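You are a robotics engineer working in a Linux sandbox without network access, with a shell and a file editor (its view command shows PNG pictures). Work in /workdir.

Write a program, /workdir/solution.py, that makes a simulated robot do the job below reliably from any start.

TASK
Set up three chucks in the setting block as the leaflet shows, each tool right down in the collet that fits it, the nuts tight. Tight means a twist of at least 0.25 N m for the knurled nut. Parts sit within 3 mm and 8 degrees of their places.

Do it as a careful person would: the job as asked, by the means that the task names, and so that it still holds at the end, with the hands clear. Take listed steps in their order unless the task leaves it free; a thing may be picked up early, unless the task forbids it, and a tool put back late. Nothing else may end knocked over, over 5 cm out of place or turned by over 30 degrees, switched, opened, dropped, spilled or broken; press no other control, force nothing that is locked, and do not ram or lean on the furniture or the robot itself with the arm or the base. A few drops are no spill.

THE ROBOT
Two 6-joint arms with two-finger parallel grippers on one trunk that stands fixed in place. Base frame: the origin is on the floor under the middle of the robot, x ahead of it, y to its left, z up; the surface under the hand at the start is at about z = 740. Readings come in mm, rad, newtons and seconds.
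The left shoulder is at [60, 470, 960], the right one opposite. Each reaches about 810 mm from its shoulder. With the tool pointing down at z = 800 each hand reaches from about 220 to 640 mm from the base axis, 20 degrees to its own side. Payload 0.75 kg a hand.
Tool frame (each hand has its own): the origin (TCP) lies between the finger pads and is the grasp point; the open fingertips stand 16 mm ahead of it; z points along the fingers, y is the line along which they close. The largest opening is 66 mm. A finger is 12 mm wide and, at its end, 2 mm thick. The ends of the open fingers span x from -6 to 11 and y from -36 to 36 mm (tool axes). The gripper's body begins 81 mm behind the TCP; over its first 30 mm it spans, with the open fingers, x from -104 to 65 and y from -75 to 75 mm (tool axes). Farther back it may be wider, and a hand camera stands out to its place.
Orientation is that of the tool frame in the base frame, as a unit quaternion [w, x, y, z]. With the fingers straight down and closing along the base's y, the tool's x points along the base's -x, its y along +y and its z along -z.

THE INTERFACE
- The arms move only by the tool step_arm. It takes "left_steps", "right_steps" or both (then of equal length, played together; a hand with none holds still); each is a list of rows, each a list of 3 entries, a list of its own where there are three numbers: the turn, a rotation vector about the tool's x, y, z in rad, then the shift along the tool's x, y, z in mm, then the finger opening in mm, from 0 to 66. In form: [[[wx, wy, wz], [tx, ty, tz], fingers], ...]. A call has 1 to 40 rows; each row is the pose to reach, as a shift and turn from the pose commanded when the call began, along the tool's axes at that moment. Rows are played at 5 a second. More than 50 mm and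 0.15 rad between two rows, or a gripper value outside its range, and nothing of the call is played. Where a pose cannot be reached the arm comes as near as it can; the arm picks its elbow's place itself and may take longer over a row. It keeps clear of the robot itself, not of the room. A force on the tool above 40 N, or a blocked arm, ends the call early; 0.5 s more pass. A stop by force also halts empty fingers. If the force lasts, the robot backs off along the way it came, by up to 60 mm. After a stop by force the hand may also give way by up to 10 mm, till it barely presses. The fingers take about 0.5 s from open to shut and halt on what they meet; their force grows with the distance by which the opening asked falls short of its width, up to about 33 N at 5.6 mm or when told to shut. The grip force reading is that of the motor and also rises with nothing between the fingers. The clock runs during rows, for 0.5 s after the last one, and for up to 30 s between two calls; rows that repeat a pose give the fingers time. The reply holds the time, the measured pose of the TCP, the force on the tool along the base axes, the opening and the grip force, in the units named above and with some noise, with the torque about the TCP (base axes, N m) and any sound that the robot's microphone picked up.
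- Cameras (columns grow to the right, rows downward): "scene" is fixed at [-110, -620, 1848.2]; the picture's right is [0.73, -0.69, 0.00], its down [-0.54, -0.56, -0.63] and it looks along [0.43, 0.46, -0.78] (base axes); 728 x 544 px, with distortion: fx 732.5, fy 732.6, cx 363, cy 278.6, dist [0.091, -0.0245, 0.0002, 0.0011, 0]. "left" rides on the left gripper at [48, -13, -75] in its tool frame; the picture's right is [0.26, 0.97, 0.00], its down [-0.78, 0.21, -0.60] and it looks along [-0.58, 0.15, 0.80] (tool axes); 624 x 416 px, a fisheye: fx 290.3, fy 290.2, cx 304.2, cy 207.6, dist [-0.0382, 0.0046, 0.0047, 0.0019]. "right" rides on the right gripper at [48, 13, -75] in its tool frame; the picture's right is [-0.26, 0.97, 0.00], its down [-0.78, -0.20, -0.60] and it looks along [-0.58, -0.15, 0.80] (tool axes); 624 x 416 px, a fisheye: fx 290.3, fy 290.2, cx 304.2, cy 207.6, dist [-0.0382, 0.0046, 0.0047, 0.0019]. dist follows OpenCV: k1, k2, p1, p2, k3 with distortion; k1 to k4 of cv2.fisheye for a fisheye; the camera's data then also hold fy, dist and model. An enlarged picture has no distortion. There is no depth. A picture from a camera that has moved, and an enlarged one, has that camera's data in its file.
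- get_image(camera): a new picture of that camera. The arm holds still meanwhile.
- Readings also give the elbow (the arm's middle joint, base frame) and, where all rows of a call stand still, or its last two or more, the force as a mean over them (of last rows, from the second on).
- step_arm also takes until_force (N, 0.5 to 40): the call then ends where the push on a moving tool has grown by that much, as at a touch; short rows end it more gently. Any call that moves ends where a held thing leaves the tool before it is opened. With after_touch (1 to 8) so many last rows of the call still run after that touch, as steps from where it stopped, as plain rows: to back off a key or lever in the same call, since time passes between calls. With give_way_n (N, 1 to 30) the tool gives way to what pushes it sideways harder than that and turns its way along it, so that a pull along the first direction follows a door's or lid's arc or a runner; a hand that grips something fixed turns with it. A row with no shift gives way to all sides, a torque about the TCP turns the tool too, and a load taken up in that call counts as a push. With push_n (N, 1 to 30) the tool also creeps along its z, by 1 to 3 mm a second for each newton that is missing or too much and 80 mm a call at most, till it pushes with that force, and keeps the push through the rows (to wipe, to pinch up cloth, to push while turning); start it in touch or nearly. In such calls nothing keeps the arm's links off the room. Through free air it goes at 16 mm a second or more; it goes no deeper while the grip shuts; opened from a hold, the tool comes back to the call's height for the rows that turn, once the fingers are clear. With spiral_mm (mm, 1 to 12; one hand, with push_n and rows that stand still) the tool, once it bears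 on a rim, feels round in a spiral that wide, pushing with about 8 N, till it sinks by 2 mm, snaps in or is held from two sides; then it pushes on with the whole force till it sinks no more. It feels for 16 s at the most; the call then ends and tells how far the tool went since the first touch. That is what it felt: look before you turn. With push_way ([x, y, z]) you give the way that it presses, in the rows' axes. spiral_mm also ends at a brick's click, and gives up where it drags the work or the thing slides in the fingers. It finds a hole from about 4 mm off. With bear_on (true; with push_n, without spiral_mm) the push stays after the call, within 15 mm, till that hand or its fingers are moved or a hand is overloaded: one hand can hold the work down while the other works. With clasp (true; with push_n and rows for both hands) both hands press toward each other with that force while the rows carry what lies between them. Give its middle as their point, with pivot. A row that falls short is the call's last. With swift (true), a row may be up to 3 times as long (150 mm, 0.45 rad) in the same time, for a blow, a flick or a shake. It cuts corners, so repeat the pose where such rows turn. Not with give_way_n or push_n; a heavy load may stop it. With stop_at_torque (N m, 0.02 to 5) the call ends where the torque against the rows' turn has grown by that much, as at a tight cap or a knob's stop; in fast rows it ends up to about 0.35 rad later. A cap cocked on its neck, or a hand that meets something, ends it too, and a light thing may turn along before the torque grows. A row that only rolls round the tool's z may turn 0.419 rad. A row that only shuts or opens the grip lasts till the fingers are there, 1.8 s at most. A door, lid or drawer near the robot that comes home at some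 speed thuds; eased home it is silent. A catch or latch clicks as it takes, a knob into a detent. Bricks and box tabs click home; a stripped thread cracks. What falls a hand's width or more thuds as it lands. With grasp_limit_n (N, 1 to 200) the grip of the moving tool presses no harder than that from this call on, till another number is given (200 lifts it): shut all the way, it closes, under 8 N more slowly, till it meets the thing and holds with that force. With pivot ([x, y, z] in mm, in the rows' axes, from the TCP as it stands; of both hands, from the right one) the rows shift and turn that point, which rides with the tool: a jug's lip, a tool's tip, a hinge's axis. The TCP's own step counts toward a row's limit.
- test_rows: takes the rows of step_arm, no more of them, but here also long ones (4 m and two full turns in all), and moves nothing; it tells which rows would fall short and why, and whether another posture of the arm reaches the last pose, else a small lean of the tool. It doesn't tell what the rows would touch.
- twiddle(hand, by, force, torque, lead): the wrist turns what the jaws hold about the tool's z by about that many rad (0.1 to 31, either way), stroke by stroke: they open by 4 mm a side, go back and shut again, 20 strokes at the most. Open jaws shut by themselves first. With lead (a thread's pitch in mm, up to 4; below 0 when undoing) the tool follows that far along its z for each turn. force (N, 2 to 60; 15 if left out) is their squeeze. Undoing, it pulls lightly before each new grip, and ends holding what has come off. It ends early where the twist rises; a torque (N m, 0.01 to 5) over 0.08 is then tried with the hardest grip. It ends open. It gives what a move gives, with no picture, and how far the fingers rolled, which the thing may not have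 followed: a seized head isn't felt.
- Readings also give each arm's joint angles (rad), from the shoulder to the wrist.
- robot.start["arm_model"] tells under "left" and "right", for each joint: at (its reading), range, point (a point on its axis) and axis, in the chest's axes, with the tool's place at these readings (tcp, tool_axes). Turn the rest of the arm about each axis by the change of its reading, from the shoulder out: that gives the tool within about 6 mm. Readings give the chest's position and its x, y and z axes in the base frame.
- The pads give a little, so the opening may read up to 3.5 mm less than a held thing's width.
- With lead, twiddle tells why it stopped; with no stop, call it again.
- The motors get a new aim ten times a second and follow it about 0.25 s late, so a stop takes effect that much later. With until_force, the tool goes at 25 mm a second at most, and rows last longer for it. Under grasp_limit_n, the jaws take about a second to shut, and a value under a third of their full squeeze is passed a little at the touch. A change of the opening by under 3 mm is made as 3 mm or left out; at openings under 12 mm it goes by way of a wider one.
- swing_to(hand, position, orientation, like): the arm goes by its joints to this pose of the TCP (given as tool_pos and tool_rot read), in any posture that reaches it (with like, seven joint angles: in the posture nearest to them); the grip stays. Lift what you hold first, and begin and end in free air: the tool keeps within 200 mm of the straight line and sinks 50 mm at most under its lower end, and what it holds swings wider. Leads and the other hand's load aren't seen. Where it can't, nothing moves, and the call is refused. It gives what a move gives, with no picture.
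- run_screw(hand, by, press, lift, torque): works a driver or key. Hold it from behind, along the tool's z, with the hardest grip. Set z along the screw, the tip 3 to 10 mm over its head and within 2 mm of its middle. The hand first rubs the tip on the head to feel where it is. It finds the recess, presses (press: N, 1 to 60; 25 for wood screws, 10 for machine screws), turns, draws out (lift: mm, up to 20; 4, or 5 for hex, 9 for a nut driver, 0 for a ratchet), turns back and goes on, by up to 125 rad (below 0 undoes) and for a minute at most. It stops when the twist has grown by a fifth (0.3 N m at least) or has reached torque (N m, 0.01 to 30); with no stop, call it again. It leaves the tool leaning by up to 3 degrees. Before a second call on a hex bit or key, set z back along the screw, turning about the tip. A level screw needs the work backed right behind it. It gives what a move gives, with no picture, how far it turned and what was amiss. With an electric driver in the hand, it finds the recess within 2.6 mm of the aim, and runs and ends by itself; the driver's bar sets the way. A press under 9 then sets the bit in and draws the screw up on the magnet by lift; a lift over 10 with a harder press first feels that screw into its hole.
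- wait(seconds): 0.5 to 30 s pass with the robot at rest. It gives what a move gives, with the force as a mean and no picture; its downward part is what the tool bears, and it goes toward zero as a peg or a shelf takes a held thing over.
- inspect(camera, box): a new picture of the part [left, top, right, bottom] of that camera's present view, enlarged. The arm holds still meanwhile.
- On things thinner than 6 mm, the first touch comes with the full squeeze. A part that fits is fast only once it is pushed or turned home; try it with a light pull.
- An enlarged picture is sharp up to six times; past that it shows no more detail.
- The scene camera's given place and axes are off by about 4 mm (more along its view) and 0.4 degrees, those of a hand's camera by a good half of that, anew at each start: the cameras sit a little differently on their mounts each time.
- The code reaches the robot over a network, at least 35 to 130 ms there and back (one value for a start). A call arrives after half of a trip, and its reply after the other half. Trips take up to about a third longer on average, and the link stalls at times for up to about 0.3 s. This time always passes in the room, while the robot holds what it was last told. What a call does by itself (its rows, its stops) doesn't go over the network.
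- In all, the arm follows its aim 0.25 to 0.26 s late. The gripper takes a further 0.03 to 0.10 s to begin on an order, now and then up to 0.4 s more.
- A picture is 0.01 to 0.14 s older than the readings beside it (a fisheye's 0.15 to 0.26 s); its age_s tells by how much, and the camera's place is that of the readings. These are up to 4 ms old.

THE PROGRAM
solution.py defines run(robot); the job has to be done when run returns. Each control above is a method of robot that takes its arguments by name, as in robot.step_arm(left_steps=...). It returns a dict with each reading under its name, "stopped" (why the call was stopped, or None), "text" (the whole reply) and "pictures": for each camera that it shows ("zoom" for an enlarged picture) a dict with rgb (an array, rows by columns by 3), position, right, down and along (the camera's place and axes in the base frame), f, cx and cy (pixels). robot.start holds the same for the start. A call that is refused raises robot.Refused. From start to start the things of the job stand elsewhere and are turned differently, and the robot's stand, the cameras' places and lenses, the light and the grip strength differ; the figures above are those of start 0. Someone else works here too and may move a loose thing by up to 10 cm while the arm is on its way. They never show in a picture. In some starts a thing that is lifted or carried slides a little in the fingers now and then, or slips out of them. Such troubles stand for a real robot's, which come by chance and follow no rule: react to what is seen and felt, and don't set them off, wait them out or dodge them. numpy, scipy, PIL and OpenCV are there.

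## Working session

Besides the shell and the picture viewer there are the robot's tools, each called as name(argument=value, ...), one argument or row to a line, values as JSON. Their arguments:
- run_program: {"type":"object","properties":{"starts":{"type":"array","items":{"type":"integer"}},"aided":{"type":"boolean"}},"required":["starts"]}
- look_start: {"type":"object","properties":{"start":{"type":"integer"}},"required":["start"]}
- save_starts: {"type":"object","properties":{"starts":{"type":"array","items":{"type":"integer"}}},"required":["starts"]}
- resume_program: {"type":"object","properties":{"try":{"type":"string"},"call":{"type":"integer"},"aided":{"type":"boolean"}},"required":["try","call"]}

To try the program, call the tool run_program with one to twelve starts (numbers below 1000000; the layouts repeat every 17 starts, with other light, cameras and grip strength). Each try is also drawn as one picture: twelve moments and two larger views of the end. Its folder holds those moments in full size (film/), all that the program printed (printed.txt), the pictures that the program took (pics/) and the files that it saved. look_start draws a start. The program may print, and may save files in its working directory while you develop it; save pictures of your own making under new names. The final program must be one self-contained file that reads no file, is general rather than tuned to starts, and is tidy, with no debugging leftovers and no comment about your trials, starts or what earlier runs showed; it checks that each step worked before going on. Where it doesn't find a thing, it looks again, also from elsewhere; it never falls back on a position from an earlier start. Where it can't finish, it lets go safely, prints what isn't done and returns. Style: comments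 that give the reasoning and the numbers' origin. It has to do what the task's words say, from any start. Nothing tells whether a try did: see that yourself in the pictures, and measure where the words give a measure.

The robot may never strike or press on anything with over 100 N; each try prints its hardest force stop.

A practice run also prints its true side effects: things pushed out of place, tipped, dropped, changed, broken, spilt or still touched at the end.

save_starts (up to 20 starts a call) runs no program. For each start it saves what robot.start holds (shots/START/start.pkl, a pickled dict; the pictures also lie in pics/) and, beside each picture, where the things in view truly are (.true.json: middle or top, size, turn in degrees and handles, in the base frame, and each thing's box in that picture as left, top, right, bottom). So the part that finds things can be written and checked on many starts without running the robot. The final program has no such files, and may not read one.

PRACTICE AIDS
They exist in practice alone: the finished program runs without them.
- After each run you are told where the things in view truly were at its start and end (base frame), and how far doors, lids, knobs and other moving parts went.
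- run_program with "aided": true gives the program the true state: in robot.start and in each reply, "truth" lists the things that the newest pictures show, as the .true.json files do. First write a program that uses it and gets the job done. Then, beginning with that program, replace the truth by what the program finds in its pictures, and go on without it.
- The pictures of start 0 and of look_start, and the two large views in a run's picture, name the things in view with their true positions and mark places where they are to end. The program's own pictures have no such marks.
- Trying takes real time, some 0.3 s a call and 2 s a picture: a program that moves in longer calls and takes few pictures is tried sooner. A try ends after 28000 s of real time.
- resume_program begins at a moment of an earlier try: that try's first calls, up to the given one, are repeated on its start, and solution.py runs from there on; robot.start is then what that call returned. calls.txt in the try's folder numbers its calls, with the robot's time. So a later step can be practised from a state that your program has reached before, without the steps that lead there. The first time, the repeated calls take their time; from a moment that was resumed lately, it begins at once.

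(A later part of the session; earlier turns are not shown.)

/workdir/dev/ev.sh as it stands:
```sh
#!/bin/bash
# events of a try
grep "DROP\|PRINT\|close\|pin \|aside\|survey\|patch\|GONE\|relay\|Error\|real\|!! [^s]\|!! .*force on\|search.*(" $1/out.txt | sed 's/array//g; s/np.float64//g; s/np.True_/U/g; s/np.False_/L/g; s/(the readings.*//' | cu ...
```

```bash
cd /workdir; awk '{n=substr($1,2)+0} n>=90 && n<=262' runs/049_start210/out.txt | grep -v "lower\|close\|align\|yaw" | cut -c1-190; echo; dev/ev.sh runs/049_start211 | head -30
```

```text
[114 253] SEATED chuck body [ 0.42  0.23 -0.34 -0.33 -0.01  0.  ] 79 87
[115 253] grasp chuck body [632.65  71.34 760.15] left cost 12.2 tilt 105 46 0.0
[119 258] locate chuck body [ 0.54 -0.01 -1.46] 87 102
[121 261] locate chuck body [-0.26  0.39  0.26] 106 112
[122 263] gap 41.6 25.3
[123 263] in hand chuck body True [ 0.   0.6 -0.3 -0.2 -0.   0.4] 51/113 [ 1.1  1.4 -0.3 -0.5  0.   0.3] 107/112 [ 1.1  1.4 -0.3 -0.5  0.   0.3] 107/112
[125 265] in hand chuck body False [-0.2 -0.  -0.  -0.   0.1  0.1] 104/112 [-0.2 -0.1  0.  -0.1  0.1 -0.1] 106/113 [-0.2 -0.1 -0.  -0.2  0.1 -0.1] 106/113
[125 265] turn cost inf
[125 265] relay 15.019480840777057 [374.3   70.39 751.8 ] -70.22547078235222 74.0
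[126 281] !! stopped in row 8 (left hand): the held thing left the tool; the commanded pose is now the measured one None
[126 281] PRINT T2: the chuck body slipped out of the fingers
[143 315] patch [627.  -9. 765.] 0.60129696
[150 330] pin chuck body [637.72 -14.27 761.27] 74 206 349
[150 330] bores []
[150 330] survey [('reamer', 478.0, -219.0), ('chuck bo', 638.0, -14.0, 'lying')]
[150 330] grasp chuck body [637.72 -14.27 761.27] right cost inf tilt 20 46 0.0
[150 330] PRINT T2: no hand can take the chuck body where it is
[166 394] patch [625. -15. 765.] 0.6072938
[173 410] pin chuck body [638.2  -14.09 760.39] 74 187 349
[173 410] bores []
[173 410] survey [('reamer', 478.0, -219.0), ('chuck bo', 638.0, -14.0, 'lying')]
[173 410] grasp chuck body [ 621.3  -103.04  773.  ] right cost 0.7 tilt 40 49 0.0
[175 442] locate chuck body [ 1.05  0.55 -1.71] 98 117
[175 442] grasp chuck body [ 622.45 -102.54  771.26] right cost 0.9 tilt 35 49 0.0
[178 446] locate chuck body [-0.88 -0.18 -0.11] 111 123
[180 448] locate chuck body [0.57 0.21 0.8 ] 100 117
[181 450]   reach [ 0.89  1.55 -0.18]
[182 452] gap 41.2 24.5
[183 452] in hand chuck body True [ 0.5 -0.4  0.4  0.2  0.  -0.1] 91/117 [ 0.2 -0.3  0.7  0.4 -0.   0.1] 96/115 [ 0.3 -0.3  0.6  0.4  0.1 -0. ] 96/115
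[184 454] DROP chuck body [ 624.91 -102.67  777.3 ]
[186 456] PRINT T2: the chuck body slipped out of the fingers
[196 474] bores []
[196 474] survey [('reamer', 478.0, -219.0), ('chuck bo', 625.0, -103.0)]
[196 474] grasp chuck body [ 624.88 -103.18  773.  ] right cost 0.9 tilt 45 49 0.0
[198 476] locate chuck body [ 0.64  0.34 -0.94] 85 105
[198 476] grasp chuck body [ 625.53 -102.85  772.07] right cost 3.1 tilt 50 49 0.0
[200 479] locate chuck body [ 0.18 -0.34 -0.25] 94 108
[202 481] locate chuck body [-0.43  0.27  0.15] 79 95
[203 483]   reach [-0.69 -0.14  0.54]
[204 484] gap 41.2 25.4
[205 484] in hand chuck body True [ 1.1 -0.3 -0.1  0.  -0.2  0.1] 59/99 [-0.6  0.1  0.7 -0.   0.2 -0.1] 77/100 [-0.6  0.1  0.7 -0.   0.2 -0.1] 77/100
[207 486] in hand chuck body False [ 0.1 -0.   0.  -0.  -0.1 -0. ] 95/108 [ 0.1 -0.   0.  -0.  -0.1 -0. ] 95/108 [ 0.2 -0.   0.2 -0.1 -0.6  0. ] 96/108
[207 486] turn cost 0.7506483194214073
[210 491] in hand chuck body False [ 0.   0.   0.  -0.  -0.1  0.2] 88/108 [-0.2  0.  -0.1  0.   0.4  0.3] 90/108 [-0.2  0.  -0.1  0.   0.4  0.3] 90/108
[212 493] in hand chuck body False [ 0.2 -0.   0.1 -0.  -0.3  0.3] 95/108 [ 0.2 -0.   0.1 -0.  -0.3  0.3] 95/108 [ 0.2 -0.   0.1 -0.  -0.3  0.3] 95/108
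[233 514] SEATED chuck body [-0.39  0.57  0.12 -0.05 -0.05  0.  ] 76 85
[234 514] grasp chuck body [638.2  -14.09 760.39] right cost inf tilt 20 46 0.0
[234 514] grasp chuck body [638.2  -14.09 760.39] right cost inf tilt 0 8 -0.7853981633974483
[234 514] PRINT T3: no hand can take the chuck body where it is
[255 563] patch [625. -13. 765.] 0.60292745
[262 578] pin chuck body [638.39 -13.97 760.21] 74 268 355
[262 578] bores []
[262 578] survey [('reamer', 478.0, -219.0), ('chuck bo', 638.0, -14.0, 'lying')]
[262 578] grasp chuck body [638.39 -13.97 760.21] right cost inf tilt 20 46 0.0
[262 578] grasp chuck body [638.39 -13.97 760.21] right cost inf tilt 0 8 -0.7853981633974483
[262 578] PRINT T3: no hand can take the chuck body where it is

[51 142] close large collet [365.31 -14.02 759.39] 0 67 94
[54 146] survey [('chuck bl', 525.0, 126.0), ('tool blo', 532.0, -261.0), ('edge fin', 532.0, -261.0), ('reamer', 482.0, -239.0), 
[94 198] PRINT T2: the chuck body is not where it was
[102 212] close chuck body [ 318.63 -116.19  773.04] 0 6 101
[104 216] close chuck body [ 332.99 -112.22  772.85] 0 11 117
[106 220] close chuck body [ 397.69 -158.26  772.63] 0 11 101
[108 224] close chuck body [ 398.21 -167.5   773.24] 0 6 116
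[110 229] close chuck body [386.69 -41.08 772.9 ] 0 12 105
[112 233] close chuck body [364.11 -48.31 773.44] 0 18 117
[112 233] patch [687. 185. 765.] 0.45084244
[121 260] pin chuck body [704.9  156.08 760.37] 90 118 367
[121 260] patch [611. 171. 765.] 0.3376284
[130 308] pin chuck body [665.39 166.42 772.71] 118 91 333
[130 308] patch [689. -93. 765.] 0.3376284
[138 360] pin chuck body [731.98 -90.67 774.73] 159 116 365
[138 360] patch [487. 179. 765.] 0.124946915
[147 419] pin chuck body [535.55 157.13 778.84] 15 73 366
[147 419] patch [567.   9. 765.] 0.124946915
[154 460] pin chuck body [531.2   43.4  802.64] 142 83 340
[161 507] pin chuck body [683.91 165.16 779.21] 154 94 346
[164 551] close chuck body [ 555.16 -479.18  760.97] 75 25 126
[166 555] close chuck body [ 560.08 -459.96  760.81] 75 19 110
[169 561] close chuck body [ 558.72 -457.3   760.53] 74 19 116
[171 565] close chuck body [ 542.86 -480.36  760.68] 75 18 108
[193 623] close chuck body [ 362.98 -127.69  773.52] 0 34 99
[195 627] close chuck body [ 362.76 -134.77  772.46] 0 29 117
[205 656] close chuck body [ 381.43 -249.44  772.45] 0 36 101
[207 659] close chuck body [ 374.78 -267.64  772.8 ] 0 35 132
[221 706] close chuck body [ 504.98 -253.91  805.87] 0 24 111
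[224 711] close chuck body [ 510.99 -269.86  806.68] 0 22 122
```

```bash
cd /workdir && ls && ls src && wc -l src/*.py && sed -n 1,60p runs/049_start211/out.txt | cut -c1-220
```

```text
dev
pics
runs
shots
solution.py
src
start0
a_base.py
b_shapes.py
c_arm.py
d_sight.py
e_survey.py
f_plan.py
g_calibrate.py
h_job.py
i_work.py
j_screw.py
   121 src/a_base.py
   310 src/b_shapes.py
   306 src/c_arm.py
   344 src/d_sight.py
   282 src/e_survey.py
   159 src/f_plan.py
    92 src/g_calibrate.py
   371 src/h_job.py
   310 src/i_work.py
   190 src/j_screw.py
  2485 total
[51 142] close large collet [365.31 -14.02 759.39] 0 67 94
[54 146] bores [5.15 6.65 8.15]
[54 146] survey [('chuck bl', 525.0, 126.0), ('tool blo', 532.0, -261.0), ('edge fin', 532.0, -261.0), ('reamer', 482.0, -239.0), ('test bar', 583.0, -285.0), ('knurled ', 396.0, -240.0), ('knurled ', 320.0, -184.0), ('k
[54 146] grasp chuck body [483.02 212.05 773.  ] left cost 0.7 tilt 40 49 0.0
[56 153] locate chuck body [ 2.76 -1.66 -1.59] 96 118
[56 153] yaw1 30 0.197
[56 153] yaw 30 0.197 0.143
[56 153] grasp chuck body [485.74 210.36 771.41] left cost 0.7 tilt 40 49 0.0
[58 156] locate chuck body [ 0.27 -0.55 -0.05] 101 120
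[58 156] yaw1 0 0.184
[58 156] yaw 0 0.382 0.271
[60 159] locate chuck body [-0.1  -0.08  0.25] 103 117
[60 159] yaw1 0 0.207
[60 159] yaw 0 0.588 0.457
[61 160] gap 41.6 32.8
[62 160] in hand chuck body True [-0.1  0.8 -0.3  0.  -0.1  0.1] 106/117 [-0.   0.8 -0.4  0.   0.   0. ] 106/117 [-0.1  0.8 -0.3  0.  -0.1  0.1] 106/117
[64 163] in hand chuck body False [ 0.  -0.   0.1  0.  -0.1 -0.4] 104/117 [ 0.   0.  -0.   0.   0.1 -0.3] 107/117 [ 0.   0.  -0.1  0.   0.1 -0.3] 107/117
[64 163] turn cost 0.6201930393096533
[67 168] in hand chuck body False [-0.1 -0.   0.   0.  -0.1  0.3] 112/117 [-0.1  0.  -0.  -0.  -0.1  0.3] 113/117 [-0.1  0.  -0.  -0.  -0.1  0.3] 113/117
[69 171] in hand chuck body False [-0.1 -0.  -0.   0.   0.1  0.1] 109/117 [-0.1 -0.  -0.   0.   0.1  0.1] 109/117 [-0.1 -0.  -0.   0.   0.1  0.1] 109/117
[69 171] align [ 0.15  0.55  0.35 -0.03 -0.01  0.05] 56 65
[69 171]   lower [ 1.19 -2.68 43.86  0.03 -0.21  0.01] 0.0 [0.3, -1.3, -1.9]
[70 173]   lower [-0.59  0.48 38.04  0.19 -0.   -0.12] 0 [3.8, -6.0, -5.2]
[71 174]   lower [-0.38  0.85 34.53  0.23 -0.19 -0.21] 0 [-1.7, 1.2, -1.5]
[72 175]   lower [-0.58 -0.03 33.06 -0.17  0.    0.1 ] 0 [-2.2, 3.1, -2.5]
[73 176]   lower [ 0.32  0.13 32.03 -0.17 -0.18  0.15] 0 [-3.8, 2.9, -1.6]
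[74 177]   lower [-0.07  0.41 29.53 -0.08  0.04  0.27] 0 [-4.1, 4.4, -1.7]
[75 178]   lower [-0.18  0.58 27.99  0.03  0.06  0.21] 0 [-3.6, 4.6, -1.8]
[76 179]   lower [ 0.88 -0.41 26.99 -0.1  -0.15 -0.12] 0 [-5.1, 4.7, -1.1]
[77 180]   lower [ 0.3   0.54 20.67 -0.04  0.12  0.28] 1.5 [-1.0, 0.8, -3.0]
[78 181]   lower [ 0.44  0.55 18.08 -0.12 -0.02  0.23] 0 [-0.1, 0.0, -1.5]
[79 182]   lower [ 0.88  0.49 14.97  0.06 -0.11  0.03] 0 [-4.6, 3.7, -2.3]
[80 183]   lower [ 0.78 -0.5  14.53 -0.05 -0.3   0.1 ] 0 [-3.6, 3.0, -0.4]
[81 184]   lower [-0.21  0.47 10.35 -0.05  0.18  0.36] 1.5 [-1.1, 2.7, -1.9]
[82 185]   lower [0.68 0.3  7.76 0.16 0.03 0.09] 0 [-5.5, 5.5, -1.7]
[83 186]   lower [ 0.59  0.03  4.96  0.15 -0.18 -0.02] 0 [0.5, 0.2, -1.4]
[84 187]   lower [ 0.19  0.44  1.13  0.27 -0.05 -0.01] 0 [-1.4, 0.6, -1.1]
[85 188]   lower [ 0.5   0.43 -0.38  0.18 -0.09  0.05] 0 [-1.3, 1.4, -0.9]
[89 192] align [ 0.61 -0.02  0.04 -0.   -0.01  0.02] 19 28
[89 192] SEATED chuck body [ 0.5   0.66 -0.19 -0.16 -0.24  0.  ] 83 89
[90 192] grasp chuck body [629.92 170.79 773.  ] left cost 8.3 tilt 35 49 0.0
[94 198] locate chuck body [ 10.43 -11.55   0.77] 20 117
[94 198] PRINT T2: the chuck body is not where it was
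[102 212] close chuck body [ 318.63 -116.19  773.04] 0 6 101
[104 216] close chuck body [ 332.99 -112.22  772.85] 0 11 117
[106 220] close chuck body [ 397.69 -158.26  772.63] 0 11 101
[108 224] close chuck body [ 398.21 -167.5   773.24] 0 6 116
[110 229] close chuck body [386.69 -41.08 772.9 ] 0 12 105
[112 233] close chuck body [364.11 -48.31 773.44] 0 18 117
[112 233] patch [687. 185. 765.] 0.45084244
[121 260] pin chuck body [704.9  156.08 760.37] 90 118 367
[121 260] patch [611. 171. 765.] 0.3376284
[130 308] pin chuck body [665.39 166.42 772.71] 118 91 333
[130 308] patch [689. -93. 765.] 0.3376284
[138 360] pin chuck body [731.98 -90.67 774.73] 159 116 365
[138 360] patch [487. 179. 765.] 0.124946915
[147 419] pin chuck body [535.55 157.13 778.84] 15 73 366
[147 419] patch [567.   9. 765.] 0.124946915
[154 460] pin chuck body [531.2   43.4  802.64] 142 83 340
[161 507] pin chuck body [683.91 165.16 779.21] 154 94 346
```

```bash
cd /workdir && dev/ev.sh runs/049_start211 200 | head -80; ls runs/049_start211
```

```text
[51 142] close large collet [365.31 -14.02 759.39] 0 67 94
[54 146] survey [('chuck bl', 525.0, 126.0), ('tool blo', 532.0, -261.0), ('edge fin', 532.0, -261.0), ('reamer', 482.0, -239.0), ('test bar', 583.0, -285.0), ('knurled ', 396.0, -240.0), ('knurled ',
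[94 198] PRINT T2: the chuck body is not where it was
[102 212] close chuck body [ 318.63 -116.19  773.04] 0 6 101
[104 216] close chuck body [ 332.99 -112.22  772.85] 0 11 117
[106 220] close chuck body [ 397.69 -158.26  772.63] 0 11 101
[108 224] close chuck body [ 398.21 -167.5   773.24] 0 6 116
[110 229] close chuck body [386.69 -41.08 772.9 ] 0 12 105
[112 233] close chuck body [364.11 -48.31 773.44] 0 18 117
[112 233] patch [687. 185. 765.] 0.45084244
[121 260] pin chuck body [704.9  156.08 760.37] 90 118 367
[121 260] patch [611. 171. 765.] 0.3376284
[130 308] pin chuck body [665.39 166.42 772.71] 118 91 333
[130 308] patch [689. -93. 765.] 0.3376284
[138 360] pin chuck body [731.98 -90.67 774.73] 159 116 365
[138 360] patch [487. 179. 765.] 0.124946915
[147 419] pin chuck body [535.55 157.13 778.84] 15 73 366
[147 419] patch [567.   9. 765.] 0.124946915
[154 460] pin chuck body [531.2   43.4  802.64] 142 83 340
[161 507] pin chuck body [683.91 165.16 779.21] 154 94 346
[164 551] close chuck body [ 555.16 -479.18  760.97] 75 25 126
[166 555] close chuck body [ 560.08 -459.96  760.81] 75 19 110
[169 561] close chuck body [ 558.72 -457.3   760.53] 74 19 116
[171 565] close chuck body [ 542.86 -480.36  760.68] 75 18 108
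[193 623] close chuck body [ 362.98 -127.69  773.52] 0 34 99
[195 627] close chuck body [ 362.76 -134.77  772.46] 0 29 117
[205 656] close chuck body [ 381.43 -249.44  772.45] 0 36 101
[207 659] close chuck body [ 374.78 -267.64  772.8 ] 0 35 132
[221 706] close chuck body [ 504.98 -253.91  805.87] 0 24 111
[224 711] close chuck body [ 510.99 -269.86  806.68] 0 22 122
[236 747] close chuck body [678.9  271.93 761.41] 74 23 123
[239 752] close chuck body [678.73 264.24 761.1 ] 75 28 118
[251 795] close chuck body [ 685.01 -477.42  760.69] 73 46 128
[253 798] close chuck body [ 675.85 -460.96  760.86] 75 28 108
[288 986] survey []
[303 1024] DROP chuck body [466.79 -53.83 795.71]
[305 1027] PRINT T2: the chuck body slipped out of the fingers
[313 1042] close chuck body [467.35 -53.78 771.82] 0 85 113
[315 1044] close chuck body [ 397.75 -158.75  772.75] 0 10 101
[317 1048] close chuck body [ 393.61 -178.59  772.64] 0 10 123
[319 1052] close chuck body [ 319.   -115.44  773.12] 0 7 101
[321 1056] close chuck body [ 333.87 -112.17  772.62] 0 9 117
[323 1061] close chuck body [384.27 -46.32 772.77] 0 12 105
[325 1065] close chuck body [364.02 -48.56 772.99] 0 16 117
[325 1065] patch [481.  -7. 765.] 0.4512026
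[334 1089] pin chuck body [526.05  -0.25 821.55] 120 93 303
[334 1089] patch [687. -95. 765.] 0.4512026
[341 1132] pin chuck body [733.48 -91.24 781.18] 156 127 365
[341 1132] patch [565.   5. 765.] 0.4512026
[348 1180] pin chuck body [529.28  40.11 820.41] 152 95 330
[348 1180] patch [687. 183. 765.] 0.4512026
[356 1227] pin chuck body [706.2  155.88 760.31] 93 131 370
[356 1227] patch [511. -63. 765.] 0.17248814
[363 1279] pin chuck body [523.74 -14.86 825.22] 51 86 321
[372 1328] pin chuck body [500.45   2.51 840.18] 130 113 338
[374 1362] close chuck body [ 552.12 -479.06  761.02] 75 28 124
[376 1366] close chuck body [ 551.9  -480.74  760.46] 74 25 134
[379 1372] close chuck body [ 539.42 -436.45  760.88] 75 18 123
[381 1376] close chuck body [ 560.31 -459.83  760.73] 73 20 110
[386 1389] close chuck body [224.91 259.96 773.14] 0 10 105
[388 1394] close chuck body [215.57 280.26 773.  ] 0 2 101
[421 1485] close chuck body [ 517.95 -232.6   806.79] 0 8 101
[423 1491] close chuck body [ 521.49 -245.46  807.11] 0 20 113
[430 1521] close chuck body [682.87 174.17 760.98] 74 18 126
[432 1525] close chuck body [701.44 153.91 760.68] 73 37 122
[444 1578] close chuck body [693.57 155.82 761.07] 74 21 125
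[446 1582] close chuck body [695.53 157.73 761.1 ] 74 26 122
[454 1613] close chuck body [698.13 153.63 761.  ] 74 27 119
[456 1617] close chuck body [694.43 151.01 760.54] 76 38 127
[460 1627] close chuck body [685.54 236.69 760.88] 73 13 132
[463 1633] close chuck body [684.64 221.01 761.42] 75 31 118
[480 1722] close chuck body [ 467.55 -144.55  760.94] 73 14 124
[482 1726] close chuck body [ 455.12 -153.34  760.92] 74 12 126
[485 1732] survey [('chuck bo', 467.0, -54.0)]
[529 1804] close chuck body [ 390.96 -160.57  772.8 ] 0 10 102
[531 1808] close chuck body [ 397.16 -172.76  772.83] 0 7 120
[533 1812] close chuck body [383.83 -44.65 773.07] 0 9 105
[535 1816] close chuck body [364.42 -48.46 773.07] 0 16 118
[537 1821] close chuck body [ 318.65 -116.25  773.01] 0 7 101
[539 1825] close chuck body [ 333.08 -112.67  772.93] 0 10 117
calls.txt
film
film.png
log.pkl
out.txt
pics
printed.txt
s051_close.jpg
s089_seated.jpg
s094_unfound.jpg
s102_close.jpg
s104_close.jpg
s106_close.jpg
s108_close.jpg
s110_close.jpg
s112_close.jpg
s164_close.jpg
s166_close.jpg
s169_close.jpg
s171_close.jpg
s193_close.jpg
s195_close.jpg
s205_close.jpg
s207_close.jpg
s221_close.jpg
s224_close.jpg
s236_close.jpg
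s239_close.jpg
s251_close.jpg
s253_close.jpg
s313_close.jpg
s315_close.jpg
s317_close.jpg
s319_close.jpg
s321_close.jpg
s323_close.jpg
s325_close.jpg
s374_close.jpg
s376_close.jpg
s379_close.jpg
s381_close.jpg
s386_close.jpg
s388_close.jpg
s421_close.jpg
s423_close.jpg
s430_close.jpg
s432_close.jpg
s444_close.jpg
s446_close.jpg
s454_close.jpg
s456_close.jpg
s460_close.jpg
s463_close.jpg
s480_close.jpg
s482_close.jpg
s521_seated.jpg
s529_close.jpg
s531_close.jpg
s533_close.jpg
s535_close.jpg
s537_close.jpg
s539_close.jpg
s541_close.jpg
s543_close.jpg
s571_close.jpg
s573_close.jpg
s582_close.jpg
s584_close.jpg
s602_close.jpg
s604_close.jpg
s607_close.jpg
s610_close.jpg
s620_close.jpg
s623_close.jpg
s644_close.jpg
s646_close.jpg
s652_close.jpg
s655_close.jpg
s658_close.jpg
s661_close.jpg
s672_close.jpg
s675_close.jpg
s686_close.jpg
s688_close.jpg
s690_close.jpg
s692_close.jpg
s694_close.jpg
s696_close.jpg
s698_close.jpg
s700_close.jpg
s705_close.jpg
s707_close.jpg
s732_close.jpg
s734_close.jpg
s736_close.jpg
s738_close.jpg
s748_close.jpg
s750_close.jpg
s757_close.jpg
s759_close.jpg
s773_close.jpg
s775_close.jpg
s781_close.jpg
s783_close.jpg
solution.py
```

```bash
cd /workdir && sed -n 185,202p runs/049_start211/calls.txt | cut -c1-260; ls runs/049_start211/film; ls runs/049_start211/pics | sed -n 1,400p | tr '\n' ' ' | cut -c1-3000
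```

```text
185 601.0 s inspect
186 607.8 s step_arm
187 611.1 s step_arm
188 611.3 s inspect
189 615.6 s step_arm
190 620.2 s step_arm
191 620.3 s inspect
192 623.2 s step_arm
193 623.3 s inspect
194 627.3 s step_arm
195 627.5 s inspect
196 633.2 s step_arm
197 638.8 s step_arm
198 638.9 s inspect
199 643.0 s step_arm
200 643.1 s inspect
201 648.0 s step_arm
202 652.6 s step_arm
00_0s.png
01_57s.png
02_115s.png
03_193s.png
04_343s.png
05_643s.png
06_901s.png
07_1213s.png
08_1521s.png
09_1887s.png
10_2325s.png
11_2730s.png
000_left.json 000_left.png 000_right.json 000_right.png 000_scene.json 000_scene.png 003_scene.json 003_scene.png 006_right.json 006_right.png 010_right.json 010_right.png 016_right.json 016_right.png 020_right.json 020_right.png 024_right.json 024_right.png 028_right.json 028_right.png 031_right.json 031_right.png 036_left.json 036_left.png 038_left.json 038_left.png 044_left.json 044_left.png 048_left.json 048_left.png 052_left.json 052_left.png 054_left.json 054_left.png 058_left.json 058_left.png 060_zoom.json 060_zoom.png 062_zoom.json 062_zoom.png 063_zoom.json 063_zoom.png 064_zoom.json 064_zoom.png 065_zoom.json 065_zoom.png 068_zoom.json 068_zoom.png 070_zoom.json 070_zoom.png 071_zoom.json 071_zoom.png 074_zoom.json 074_zoom.png 076_zoom.json 076_zoom.png 078_zoom.json 078_zoom.png 080_zoom.json 080_zoom.png 083_zoom.json 083_zoom.png 086_zoom.json 086_zoom.png 088_zoom.json 088_zoom.png 111_zoom.json 111_zoom.png 112_scene.json 112_scene.png 116_zoom.json 116_zoom.png 120_zoom.json 120_zoom.png 121_zoom.json 121_zoom.png 122_zoom.json 122_zoom.png 123_zoom.json 123_zoom.png 125_zoom.json 125_zoom.png 127_zoom.json 127_zoom.png 130_zoom.json 130_zoom.png 132_zoom.json 132_zoom.png 134_zoom.json 134_zoom.png 137_zoom.json 137_zoom.png 141_zoom.json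 141_zoom.png 143_zoom.json 143_zoom.png 148_zoom.json 148_zoom.png 152_zoom.json 152_zoom.png 154_zoom.json 154_zoom.png 159_zoom.json 159_zoom.png 163_zoom.json 163_zoom.png 165_zoom.json 165_zoom.png 168_zoom.json 168_zoom.png 172_zoom.json 172_zoom.png 174_zoom.json 174_zoom.png 179_zoom.json 179_zoom.png 183_zoom.json 183_zoom.png 185_zoom.json 185_zoom.png 187_zoom.json 187_zoom.png 190_zoom.json 190_zoom.png 192_zoom.json 192_zoom.png 195_zoom.json 195_zoom.png 199_zoom.json 199_zoom.png 201_zoom.json 201_zoom.png 204_zoom.json 204_zoom.png 206_zoom.json 206_zoom.png 210_zoom.json 210_zoom.png 212_zoom.json 212_zoom.png 214_zoom.json 214_zoom.png 216_zoom.json 216_zoom.png 219_zoom.json 219_zoom.png 221_zoom.json 221_zoom.png 225_zoom.json 225_zoom.png 228_zoom.json 228_zoom.png 230_zoom.json 230_zoom.png 232_zoom.json 232_zoom.png 235_zoom.json 235_zoom.png 238_zoom.json 238_zoom.png 241_zoom.json 241_zoom.png 243_zoom.json 243_zoom.png 245_zoom.json 245_zoom.png 248_zoom.json 248_zoom.png 252_zoom.json 252_zoom.png 254_zoom.json 254_zoom.png 257_zoom.json 257_zoom.png 260_zoom.json 260_zoom.png 263_zoom.json 263_zoom.png 267_zoom.json 267_zoom.png 269_zoom.json 269_zoom.png 271_zoom.json 271_zoom.png 274_zoom.json 274_zoom.png 276_zoom.json 276_zoom.png 279_zoom.json 279_zoom.png 283_zoom.json 283_zoom.png 285_zoom.json 285_zoom.png 287_zoom.json 287_zoom.png 290_zoom.json 290_zoom.png 292_zoom.json 292_zoom.png 295_zoom.json 295_zoom.png 298_zoom.json 298_zoom.png 301_zoom.json 301_zoom.png 304_zoom.json 304_zoom.png 308_zoom.json 308_zoom.png 310_zoom.json 310_zoom.png 313_zoom.json 313_zoom.png 316_zoom.json 316_zoom.png 320_zoom.json 320_zoom.png 322_zoom.json 322_zoom.png 325_zoom
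```

View /workdir/runs/049_start211/s094_unfound.jpg

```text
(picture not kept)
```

```bash
cd /workdir && ls runs/049_start211/pics | grep -E '^(1[0-9][0-9]|20[0-9])_.*png' | tr '\n' ' '; cat src/h_job.py
```

```text
111_zoom.png 112_scene.png 116_zoom.png 120_zoom.png 121_zoom.png 122_zoom.png 123_zoom.png 125_zoom.png 127_zoom.png 130_zoom.png 132_zoom.png 134_zoom.png 137_zoom.png 141_zoom.png 143_zoom.png 148_zoom.png 152_zoom.png 154_zoom.png 159_zoom.png 163_zoom.png 165_zoom.png 168_zoom.png 172_zoom.png 174_zoom.png 179_zoom.png 183_zoom.png 185_zoom.png 187_zoom.png 190_zoom.png 192_zoom.png 195_zoom.png 199_zoom.png 201_zoom.png 204_zoom.png 206_zoom.png # ------------------------------------------------------------------- the work

# The leaflet's chucks T1 to T3, each from the bottom up.
CHUCKS = [(BODY, collet, tool, NUT) for collet, tool in zip(COLLETS, TOOLS)]
LIKE_PARTS = [([NUT], 3), ([BODY], 3), (COLLETS, 3)] + [([tool], 1) for tool in TOOLS]


class Workplace:
    """The arms and what is known of the bench; it keeps that knowledge up to date."""

    def __init__(self, robot):
        self.arms = [Arm(robot, side) for side in ("right", "left")]
        self.scene = Camera(robot)
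        self.block = self.first_survey = None
        self.first_things, self.searches = [], 0
        self.bench = Bench([])
        self.stacks = [[], [], []]
        self.misses = []          # tool poses at which a part could not be taken
        self.cramped = []         # places where a part left no room for a hand

    def prepare(self):
        """Find the setting block, and bring both hands and the scene camera to agree on it."""
        for arm in self.arms:
            arm.swing(arm.parking)
        yaws = np.arange(-12, 13, 2) * DEG
        fits = (Survey(self.scene.take()).slabs(BLOCK, yaws, [])
                or Survey(self.scene.mosaic(BENCH_CORNERS, 1.2)).slabs(BLOCK, yaws, [], any_colour=True))
        if not fits:
            raise Hopeless("the setting block is not in sight")
        self.block = fits[0].thing
        calibrate(self.arms, self.block)
        self.bench = Bench([self.block])
        view, block = self.scene.view, self.block
        picture = self.scene.take(apply(block.pose, BLOCK.outline(BLOCK.height)[:, 0]), 25)
        shift = (seek(picture, BLOCK, [block.pose], grid(30, 1.5), 1.0)[0] - block.pose)[:3, 3]
        doubt = doubts(3, 3, 5, 0.005, 0.005, 0.005, view.pose[:3, :3])
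        fit = Fit([picture], [block], doubt, (3, 2, 1, 0.6), pivot=view.eye,
                  start=np.r_[np.linalg.solve(doubt[:3, :3], shift), 0, 0, 0])
        view.pose = inverse(fit.move) @ view.pose

    def socket(self, k):
        """The pose of a body that is home in socket k, a little deeper if anything."""
        return self.block.pose @ frame(p=(0, BLOCK.SOCKETS[k], BLOCK.height + 1 - BODY.SHANK_LENGTH))

    def on_block(self, thing):
        return any(length((thing.pose - self.socket(k))[:2, 3]) < 15 for k in range(3))

    def park(self, but=None):
        for arm in self.arms:
            if arm is not but and np.abs(arm.joints - arm.parking).max() > 0.1:
                self.bench.travel(arm, arm.parking, None if arm.held else WIDE_OPEN)

    def find(self, shape):
        """The part of this shape to fit next; it looks again if need be."""
        if not self.spares(shape) or self.disturbed():
            self.survey()
        if not self.spares(shape):
            self.survey()
        if not self.spares(shape):
            raise Hopeless("no %s is in sight" % shape.name)
        # One that is cramped waits till its neighbours are gone. One that is stuck in a chuck or has
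        # fallen onto the block is in the way and comes first. Else from left to right, as the sockets go.
        return max(self.spares(shape), key=lambda t: (
            -self.times_cramped(t), self.on_block(t) or t.middle[2] > TABLE + 45, t.pose[1, 3]))

    def times_cramped(self, part):
        return sum(length(place - part.middle) < 20 for place in self.cramped)

    def spares(self, shape):
        return [t for t in self.bench.things if t.shape is shape and not t.lost and t not in sum(self.stacks, [])]

    def disturbed(self):
        """Whether a loose thing has left its place, as far as the arms leave the bench in view."""
        if any(thing.lost for thing in self.bench.things):
            return True
        picture = self.scene.take().past(self.arms)
        grain = Grain(picture, 0.5)
        for thing in self.bench.things:
            if picture.shows(picture.project(thing.points)).all() and not self.on_block(thing):
                E = picture.edges_of([thing], self.bench.besides(thing))
                # A thing in its place scores 0.35 or more, the bare bench 0.15 at most.
                if len(E) > 15 and grain.score(E, grid(6, 1.5)).max() < 0.22:
                    say("GONE", thing.shape.name, thing.middle, grain.score(E, grid(6, 1.5)).max())
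                    return True
        return False

    def missing(self, shapes, count=1):
        """How many of count things of some like shapes are still to be found."""
        return count - sum(thing.shape in shapes for thing in self.bench.things)

    def survey(self):
        """Find anew all that stands or lies loose on the bench."""
        self.park()
        survey, before = Survey(self.scene.mosaic(BENCH_CORNERS, 1.6).past(self.arms)), self.bench
        kept = [t for t in before.things if not t.lost
                and (self.on_block(t) or survey.still_shows(t, before.besides(t)))]
        bench = self.bench = Bench(kept)
        self.add_blocks(survey)
        # A block that is not found again is more likely hidden than gone.
        bench.things += [t for t in before.things if isinstance(t.shape, Slab) and self.missing([t.shape])]
        bench.clutter = Clutter(survey, self.block, bench.things)
        self.look_back([t for t in before.besides(*kept) if not t.lost])
        self.add_parts(survey, False, trust=not self.first_survey)
        if self.first_survey:
            self.hunt(survey, before.besides(*kept))
        self.add_parts(survey, True)
        self.search(survey.picture)
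        self.name_collets([t for t in bench.things if t.shape in COLLETS and t not in kept])
        bench.clutter = Clutter(survey, self.block, bench.things)
        if not self.first_survey:
            self.first_survey, self.first_things = survey, [copy(t) for t in bench.things]
        say("survey", [(t.shape.name[:8], *np.round(t.middle[:2]).tolist()) + (() if t.upright else ("lying",)) for t in bench.things if t not in kept])

    def add_blocks(self, survey):
        """Add the wooden blocks, and the tools that stand in theirs, as far as they are missing."""
        things, yaws = self.bench.things, np.arange(0, 180, 3) * DEG
        fits = [fit for shape in (TOOL_BLOCK, CHUCK_BLOCK) if self.missing([shape])
                for fit in survey.slabs(shape, yaws, things)]
        # Either block fits the other's edges by half, so each place goes to the one that fits it best.
        for block in [fit.thing for fit in sorted(fits, key=lambda f: -f.share)]:
            core = apply(block.pose, block.shape.points * [0.5, 0.8, 0] + 20 * UP)
            if self.missing([block.shape]) and all(t.distance(core).min() > 0 for t in things):
                things.append(block)
        for tool_block in [t for t in things if t.shape is TOOL_BLOCK]:
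            things += survey.tools_in(tool_block, [tool for tool in TOOLS if self.missing([tool])])

    def look_back(self, doubted):
        """From afar a part may only be hard to make out; so look closely where it was, and into empty tool holes."""
        things = self.bench.things
        holes = [(TOOLS, t.pose @ hole) for t in things if t.shape is TOOL_BLOCK for hole in TOOL_HOLES]
        for shapes, pose in [([t.shape], t.pose) for t in doubted] + holes:
            shapes = [s for like, count in LIKE_PARTS for s in like if s in shapes and self.missing(like, count)]
            part = shapes and has_room(Thing(shapes[0], pose), things) and self.close_look(shapes, [pose])
            if part:
                things.append(part)

    def add_parts(self, survey, lying, trust=False):
        """Add those missing parts that stand, or lie, on the bench. trust: a clear fit needs no close look."""
        things = self.bench.things
        # The leaflet's drawings of the parts must not be taken for parts.
        cells = list(survey.cells(max(self.bench.clutter.foot - 30, self.block.pose[0, 3] + 105)))
        # A part that has slipped may also stand on one of the blocks, unless it is as slim as a tool.
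        tops = [apply(t.pose, (0, y, t.shape.height)) for t in things if isinstance(t.shape, Slab)
                for y in np.linspace(-0.8, 0.8, 6) * t.shape.half[1] if self.first_survey and not lying]
        for shapes, count in LIKE_PARTS:
            # A tool that seems to stand on the bench stands in its block, if that is not found yet.
            if not self.missing(shapes, count) or shapes[0] in TOOLS and not lying and self.missing([TOOL_BLOCK]):
                continue
            fits, refuted = survey.parts(shapes, things, cells + tops * (shapes[0] not in TOOLS), lying), []
            for fit in fits:
                if not self.missing(shapes, count) or len(refuted) == 3:
                    break
                if not has_room(fit.thing, things) or any(length(fit.thing.middle - p) < 25 for p in refuted):
                    continue
                # From afar, other things can match up to two thirds of a part's edges.
                if trust and fit.share > 0.72:
                    part = fit.thing
                else:
                    poses = [f.poses[0] for f in fits if length(f.thing.middle - fit.thing.middle) < 25]
                    part = self.close_look(shapes, poses if lying else poses[:1])
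                if part:
                    things.append(part)
                else:
                    refuted.append(fit.thing.middle)

    def hunt(self, survey, gone):
        """Look for missing parts wherever the bench has changed since the first survey. gone: as last seen."""
        things = self.bench.things
        gone = [t for t in gone if all(length(t.middle - found.middle) > 8 for found in things)]
        for shapes, count in LIKE_PARTS:
            for part in [t for t in gone if t.shape in shapes][:self.missing(shapes, count)]:
                moved = [t for t in things if all(length(t.middle - f.middle) > 4 for f in self.first_things)]
                below = np.r_[part.middle[:2], TABLE + 25]
                spots = chain(survey.patches(self.first_survey, moved, part.middle), [below])
                part = next(filter(None, (self.pin_down(shapes, spot) for spot in spots)), None)
                if part is None:
                    break
                things.append(part)

    def pin_down(self, shapes, spot):
        """Find a fallen part near a spot in three of a hand's pictures; one would leave its depth and lean in doubt."""
        arm, half = self.nearest_arm(spot), 25 + shapes[0].height / 2
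        pictures = [arm.eye.take(spot[None], half + 30) for _ in self.views(arm, spot, 3, (190, 220, 260, 320))]
        part = pictures and fallen_part(pictures, shapes, spot, half, self.bench.things)
        return self.settled(part, pictures) if part else None

    def close_look(self, shapes, poses):
        """Try the scene camera's guesses at a part on a hand's pictures; returns the part that they bear out."""
        typical, things = shapes[len(shapes) // 2], self.bench.things
        middles = np.array([Thing(typical, pose).middle for pose in poses])
        arm, lean = self.nearest_arm(middles[0]), 0.006 if lean_of(poses[0]) < DEG else 0.05
        doubt, reaches = doubts(2, 2, 2, lean, lean, lean), (3, 2, 1.5, 1, 0.6, 0.5)
        for _ in self.views(arm, np.median(middles, 0), 2, (190, 220, 260, 320)):
            picture = arm.eye.take(middles, typical.height / 2 + 20)
            fit = max((best_fit(picture, s, seek(picture, s, poses, grid(12, 1), 0.8)[:15], doubt, reaches, things)
                       for s in shapes), key=lambda f: f.good)
            say("close", fit.thing.shape.name, fit.thing.middle, round(lean_of(fit.thing.pose) / DEG), fit.good, fit.seen)
            sketch(picture, [fit], "close")
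            part = self.settled(fit.thing, [picture]) if fit.share > 0.6 and fit.good > 20 else None
            if part:
                return part
        return None

    def settled(self, part, pictures):
        """A part that a hand's pictures show, if it can be there; one that stands on the bench is set plumb."""
        if part.points[:, 2].min() < TABLE - 6 or not has_room(part, self.bench.things):
            return None
        if part.shape in COLLETS and part.upright:
            part.bore = bore_of(max(pictures, key=lambda p: unit(p.eye - part.middle)[2]), part)
        if lean_of(part.pose) < 6 * DEG and part.pose[2, 3] < TABLE + 5:
            part.pose = standing(*part.middle[:2], TABLE, yaw_of(part.pose))
        return part

    def nearest_arm(self, point):
        return min(self.arms, key=lambda arm: length(point - SHOULDER[arm.side]))

    def views(self, arm, point, count, distances):
        """Bring a hand's camera to unlike views of a point, one by one, above whatever may be on the bench."""
        lofty = Bench([ANYTHING] + self.bench.things, self.bench.clutter)
        self.park(but=arm)
        arm.leave()
        for q in view_joints(arm, lofty, point, count, distances, self.bench):
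            if lofty.route(arm, q, WIDE_OPEN) is not None:
                lofty.travel(arm, q, WIDE_OPEN)
                yield q

    def search(self, overview):
        """While parts are missing, look for them with the hands, first where the scene camera saw least."""
        field, bench = np.c_[grid(100, 20, np.eye(2)), np.zeros(100)], self.bench
        # Every other search looks from between the places of the last one.
        odd = self.searches % 2
        self.searches += 1
        points = [np.array([x - 40 * odd, y, TABLE]) for y in range(-390 - 85 * odd, 390, 170) for x in (310, 460, 610)]
        points.sort(key=lambda p: np.mean(overview.shows(overview.project(p + field))
                                          & overview.unhidden(p + field, bench.things)))
        for lying in (False, True):
            for point in points:
                if not any(self.missing(*like) for like in LIKE_PARTS):
                    return
                arm = self.nearest_arm(point)
                for _ in self.views(arm, point, 1, (270, 340)):
                    survey = Survey(arm.eye.take(point + field, 30))
                    before = list(bench.things)  # dev
                    self.add_blocks(survey)
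                    self.add_parts(survey, lying)
                    say("search", point, [(t.shape.name, t.middle.round(), t.upright) for t in bench.besides(*before)])

    def name_collets(self, collets):
        """Tell newly found collets apart by their bores; one that can't be looked into is what is left over."""
        shapes = [s for s in COLLETS if s not in [t.shape for t in self.bench.besides(*collets)]]
        for collet in [t for t in collets if t.upright and not t.bore]:
            self.park()
            picture = self.scene.take(collet.middle[None])
            fit = Fit([picture], [collet], doubts(2, 2, 1), (1.5, 1, 0.6), self.bench.besides(collet))
            collet.bore = bore_of(picture, fit.thing)
        say("bores", np.array([t.bore or 0 for t in collets]))
        names = min(permutations(shapes, len(collets)),
                    key=lambda order: sum(((t.bore or s.bore) - s.bore) ** 2 for t, s in zip(collets, order)))
        for collet, shape in zip(collets, names):
            collet.shape = shape

    def locate(self, arm, part, slack):
        """Find a resting part within slack of its place; returns the hand's picture, or None."""
        others = self.bench.besides(part)
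        picture = arm.eye.take(part.points, slack + 3)
        plumb = lean_of(part.pose) < 2 * DEG
        poses = [motion(np.r_[z * UP, a * UP], part.middle) @ part.pose
                 for z in (-2.5, 0, 2.5) for a in ([0] if plumb else np.arange(-4, 5) * 0.03)]
        doubt = doubts(2, 2, 2, 0.006, 0.006) if plumb else doubts(2, 2, 2, 0.03, 0.03, 0.03)
        poses = [part.pose] + seek(picture, part.shape, poses, grid(slack, 0.7), 0.7, others)[:4]
        fit = best_fit(picture, part.shape, poses, doubt, (2.5, 1.5, 1, 0.7, 0.5, 0.4), others)
        say("locate", part.shape.name, fit.poses[0][:3, 3] - part.pose[:3, 3], fit.good, fit.seen)
        if fit.share < 0.5:
            sketch(picture, [fit], "unfound")
            return None
        part.pose = fit.poses[0]
        if part.shape is BODY:
            self.read_yaw(picture, part)
        return picture

    def read_yaw(self, picture, body):
        """Turn a body's pose so that its flats lie as the pictures so far show them."""
        others, yaws = self.bench.besides(body), np.arange(0, 180, 3) * DEG
        scores = yaw_scores(picture, body, others, yaws)
        say("yaw1", round(wrapped(yaws[scores.argmax()], np.pi) / DEG), "%.3f" % scores.max())
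        # A shank that is hidden or in the dark scores less than this.
        if scores.max() < 0.1:
            return
        # In any one view the flats' corners, 67 degrees apart, can pass for each other; so views add up.
        scores = scores + body.flats
        best = wrapped(yaws[scores.argmax()], np.pi)
        rival = scores[np.abs(wrapped(yaws - best, np.pi)) > 15 * DEG].max()
        say("yaw", round(best / DEG), "%.3f %.3f" % (scores.max(), rival))
        body.flats, body.yaw_known = np.roll(scores, -scores.argmax()), scores.max() > 1.12 * rival
        body.pose = body.pose @ standing(0, 0, 0, best)
        if body.in_hand is not None:
            body.home = body.home @ standing(0, 0, 0, best)
        doubt = doubts(0.3, 0.3, 0.3, 0.002, 0.002, 0.025, body.pose[:3, :3])
        body.pose = Fit([picture], [body], doubt, (1, 0.5, 0.4), others).poses[0]

    def look_in_hand(self, arm, also=np.zeros((0, 3)), fresh=False):
        """Measure how the part sits in the fingers; fresh: they have only just shut on it.
        Returns the picture, which also takes in some points, or None if it doesn't show the part."""
        part, others = arm.held, self.bench.besides(arm.held)
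        part.pose = arm.held_pose
        picture = arm.eye.take(np.vstack([part.points, part.points - (0 if fresh else 18) * UP, also]), 4)
        part.pose, tcp, pinch = arm.held_pose, arm.pose[:3, 3], arm.pose[:3, 1]
        ahead = unit(np.cross(pinch, part.pose[:3, 2]))
        along = np.cross(ahead, pinch)
        axes = np.stack([ahead, pinch, along], 1)

        def turned(axis, most):
            return [motion(np.r_[0, 0, 0, a * DEG * axis], tcp) @ part.pose for a in range(-most, most + 1, 2)]

        def worth(fit):
            """One picture tells little about depth, so the farther a fit strays, the better it has to be."""
            move = fit.poses[0] @ inverse(part.pose)
            sideways, _, slide = np.abs((apply(move, tcp) - tcp) @ axes)
            swivel = abs(turn_of(move[:3, :3]) @ pinch) / DEG
            return fit.merit / (1 + min(0.03 * slide, 0.1) + min(0.04 * (sideways + swivel), 0.5))

        if fresh:
            # The shutting fingers push it over the bench and set it parallel to themselves.
            doubt = doubts(1.5, 1.5, 0.7, 0.01, 0.01, 0.01)
            searches = [(doubt, turned(ahead, 6), grid(5, 0.5) + z * UP) for z in (-1, 0, 1)]
        else:
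            # Between flat pads it can only slide along them and swivel about the line that joins them.
            doubt, wide = doubts(1, 0.2, 1, 0.002, 0.02, 0.002, axes), doubts(1, 1, 1, 0.01, 0.02, 0.01, axes)
            shifts = grid(40, 1.0, [ahead, along])
            searches = [(doubt, [part.pose], np.arange(-40, 12, 0.5)[:, None] * along),
                        (wide, turned(pinch, 4), grid(3, 0.5, [ahead, along])),
                        (wide, turned(ahead, 2), grid(3, 0.6, [ahead, pinch, along])),
                        (wide, turned(pinch, 32), shifts[(np.abs(shifts @ ahead) < 8) & (shifts @ along < 12)])]
        fits = [Fit([picture], [part], doubt, (1, 0.5, 0.4), others, tcp)]
        for doubt, poses, shifts in searches:
            fits += [Fit([picture], [Thing(part.shape, pose)], doubt, (1.5, 1, 0.5, 0.4), others, tcp)
                     for pose in seek(picture, part.shape, poses, shifts, 0.5, others)[:3]]
        fit = max(fits, key=worth)
        say("in hand", part.shape.name, fresh, *[x for f in (fits[0], fit, max(fits, key=lambda f: f.merit)) for x in ((difference(f.poses[0], part.pose).reshape(2, 3) @ axes * [[1], [57]]).ravel().round(1), "%d/%d" % (f.good, f.seen))])
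        if fit.share < 0.55:
            sketch(picture, [fit], "unheld")
            return None
        # A round part's turn about its axis is of no account, and must not make the hand swing round.
        part.pose = fit.poses[0] if part.shape is BODY else turned_like(fit.poses[0], part.pose)
        # One clear view of the flats scores about 0.3, a dim one half of that.
        if part.shape is BODY and not (part.yaw_known and np.max(part.flats) > 0.3):
            self.read_yaw(picture, part)
        part.in_hand = inverse(arm.pose) @ part.pose
        return picture

    def align(self, picture, things, about):
        """The small motion that brings the block and what is on it to where a picture shows them."""
        fit = Fit([picture], things, doubts(2, 2, 0.5, 0.002, 0.002, 0.004), (2, 1, 0.5, 0.4),
                  self.bench.besides(*things), about)
        say("align", fit.doubt @ fit.u * [1, 1, 1, 57, 57, 57], fit.good, fit.seen)
        return fit.move if fit.share > 0.3 else np.eye(4)

    def look_on_block(self, arm, part, seat):
        """The fit of a part that should be at a seat, measured against what is under it."""
        under = [t for t in self.bench.besides(part) if self.on_block(t) and not t.lost]
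        part.pose = seat
        picture = arm.eye.take(part.points, 14)
        picture.pose = inverse(self.align(picture, under, seat[:3, 3])) @ picture.pose
        others = self.bench.besides(part)
        poses = [seat] + seek(picture, part.shape, [seat], np.arange(-6, 35, 0.4)[:, None] * UP, 0.4, others)[:2]
        fit = best_fit(picture, part.shape, poses, doubts(0.5, 0.5, 2, 0.02, 0.02), (1.5, 1, 0.5, 0.4), others)
        say("SEATED", part.shape.name, difference(fit.poses[0], seat) * [1, 1, 1, 57, 57, 57], fit.good, fit.seen)
        sketch(picture, [fit], "seated")
        return fit
```

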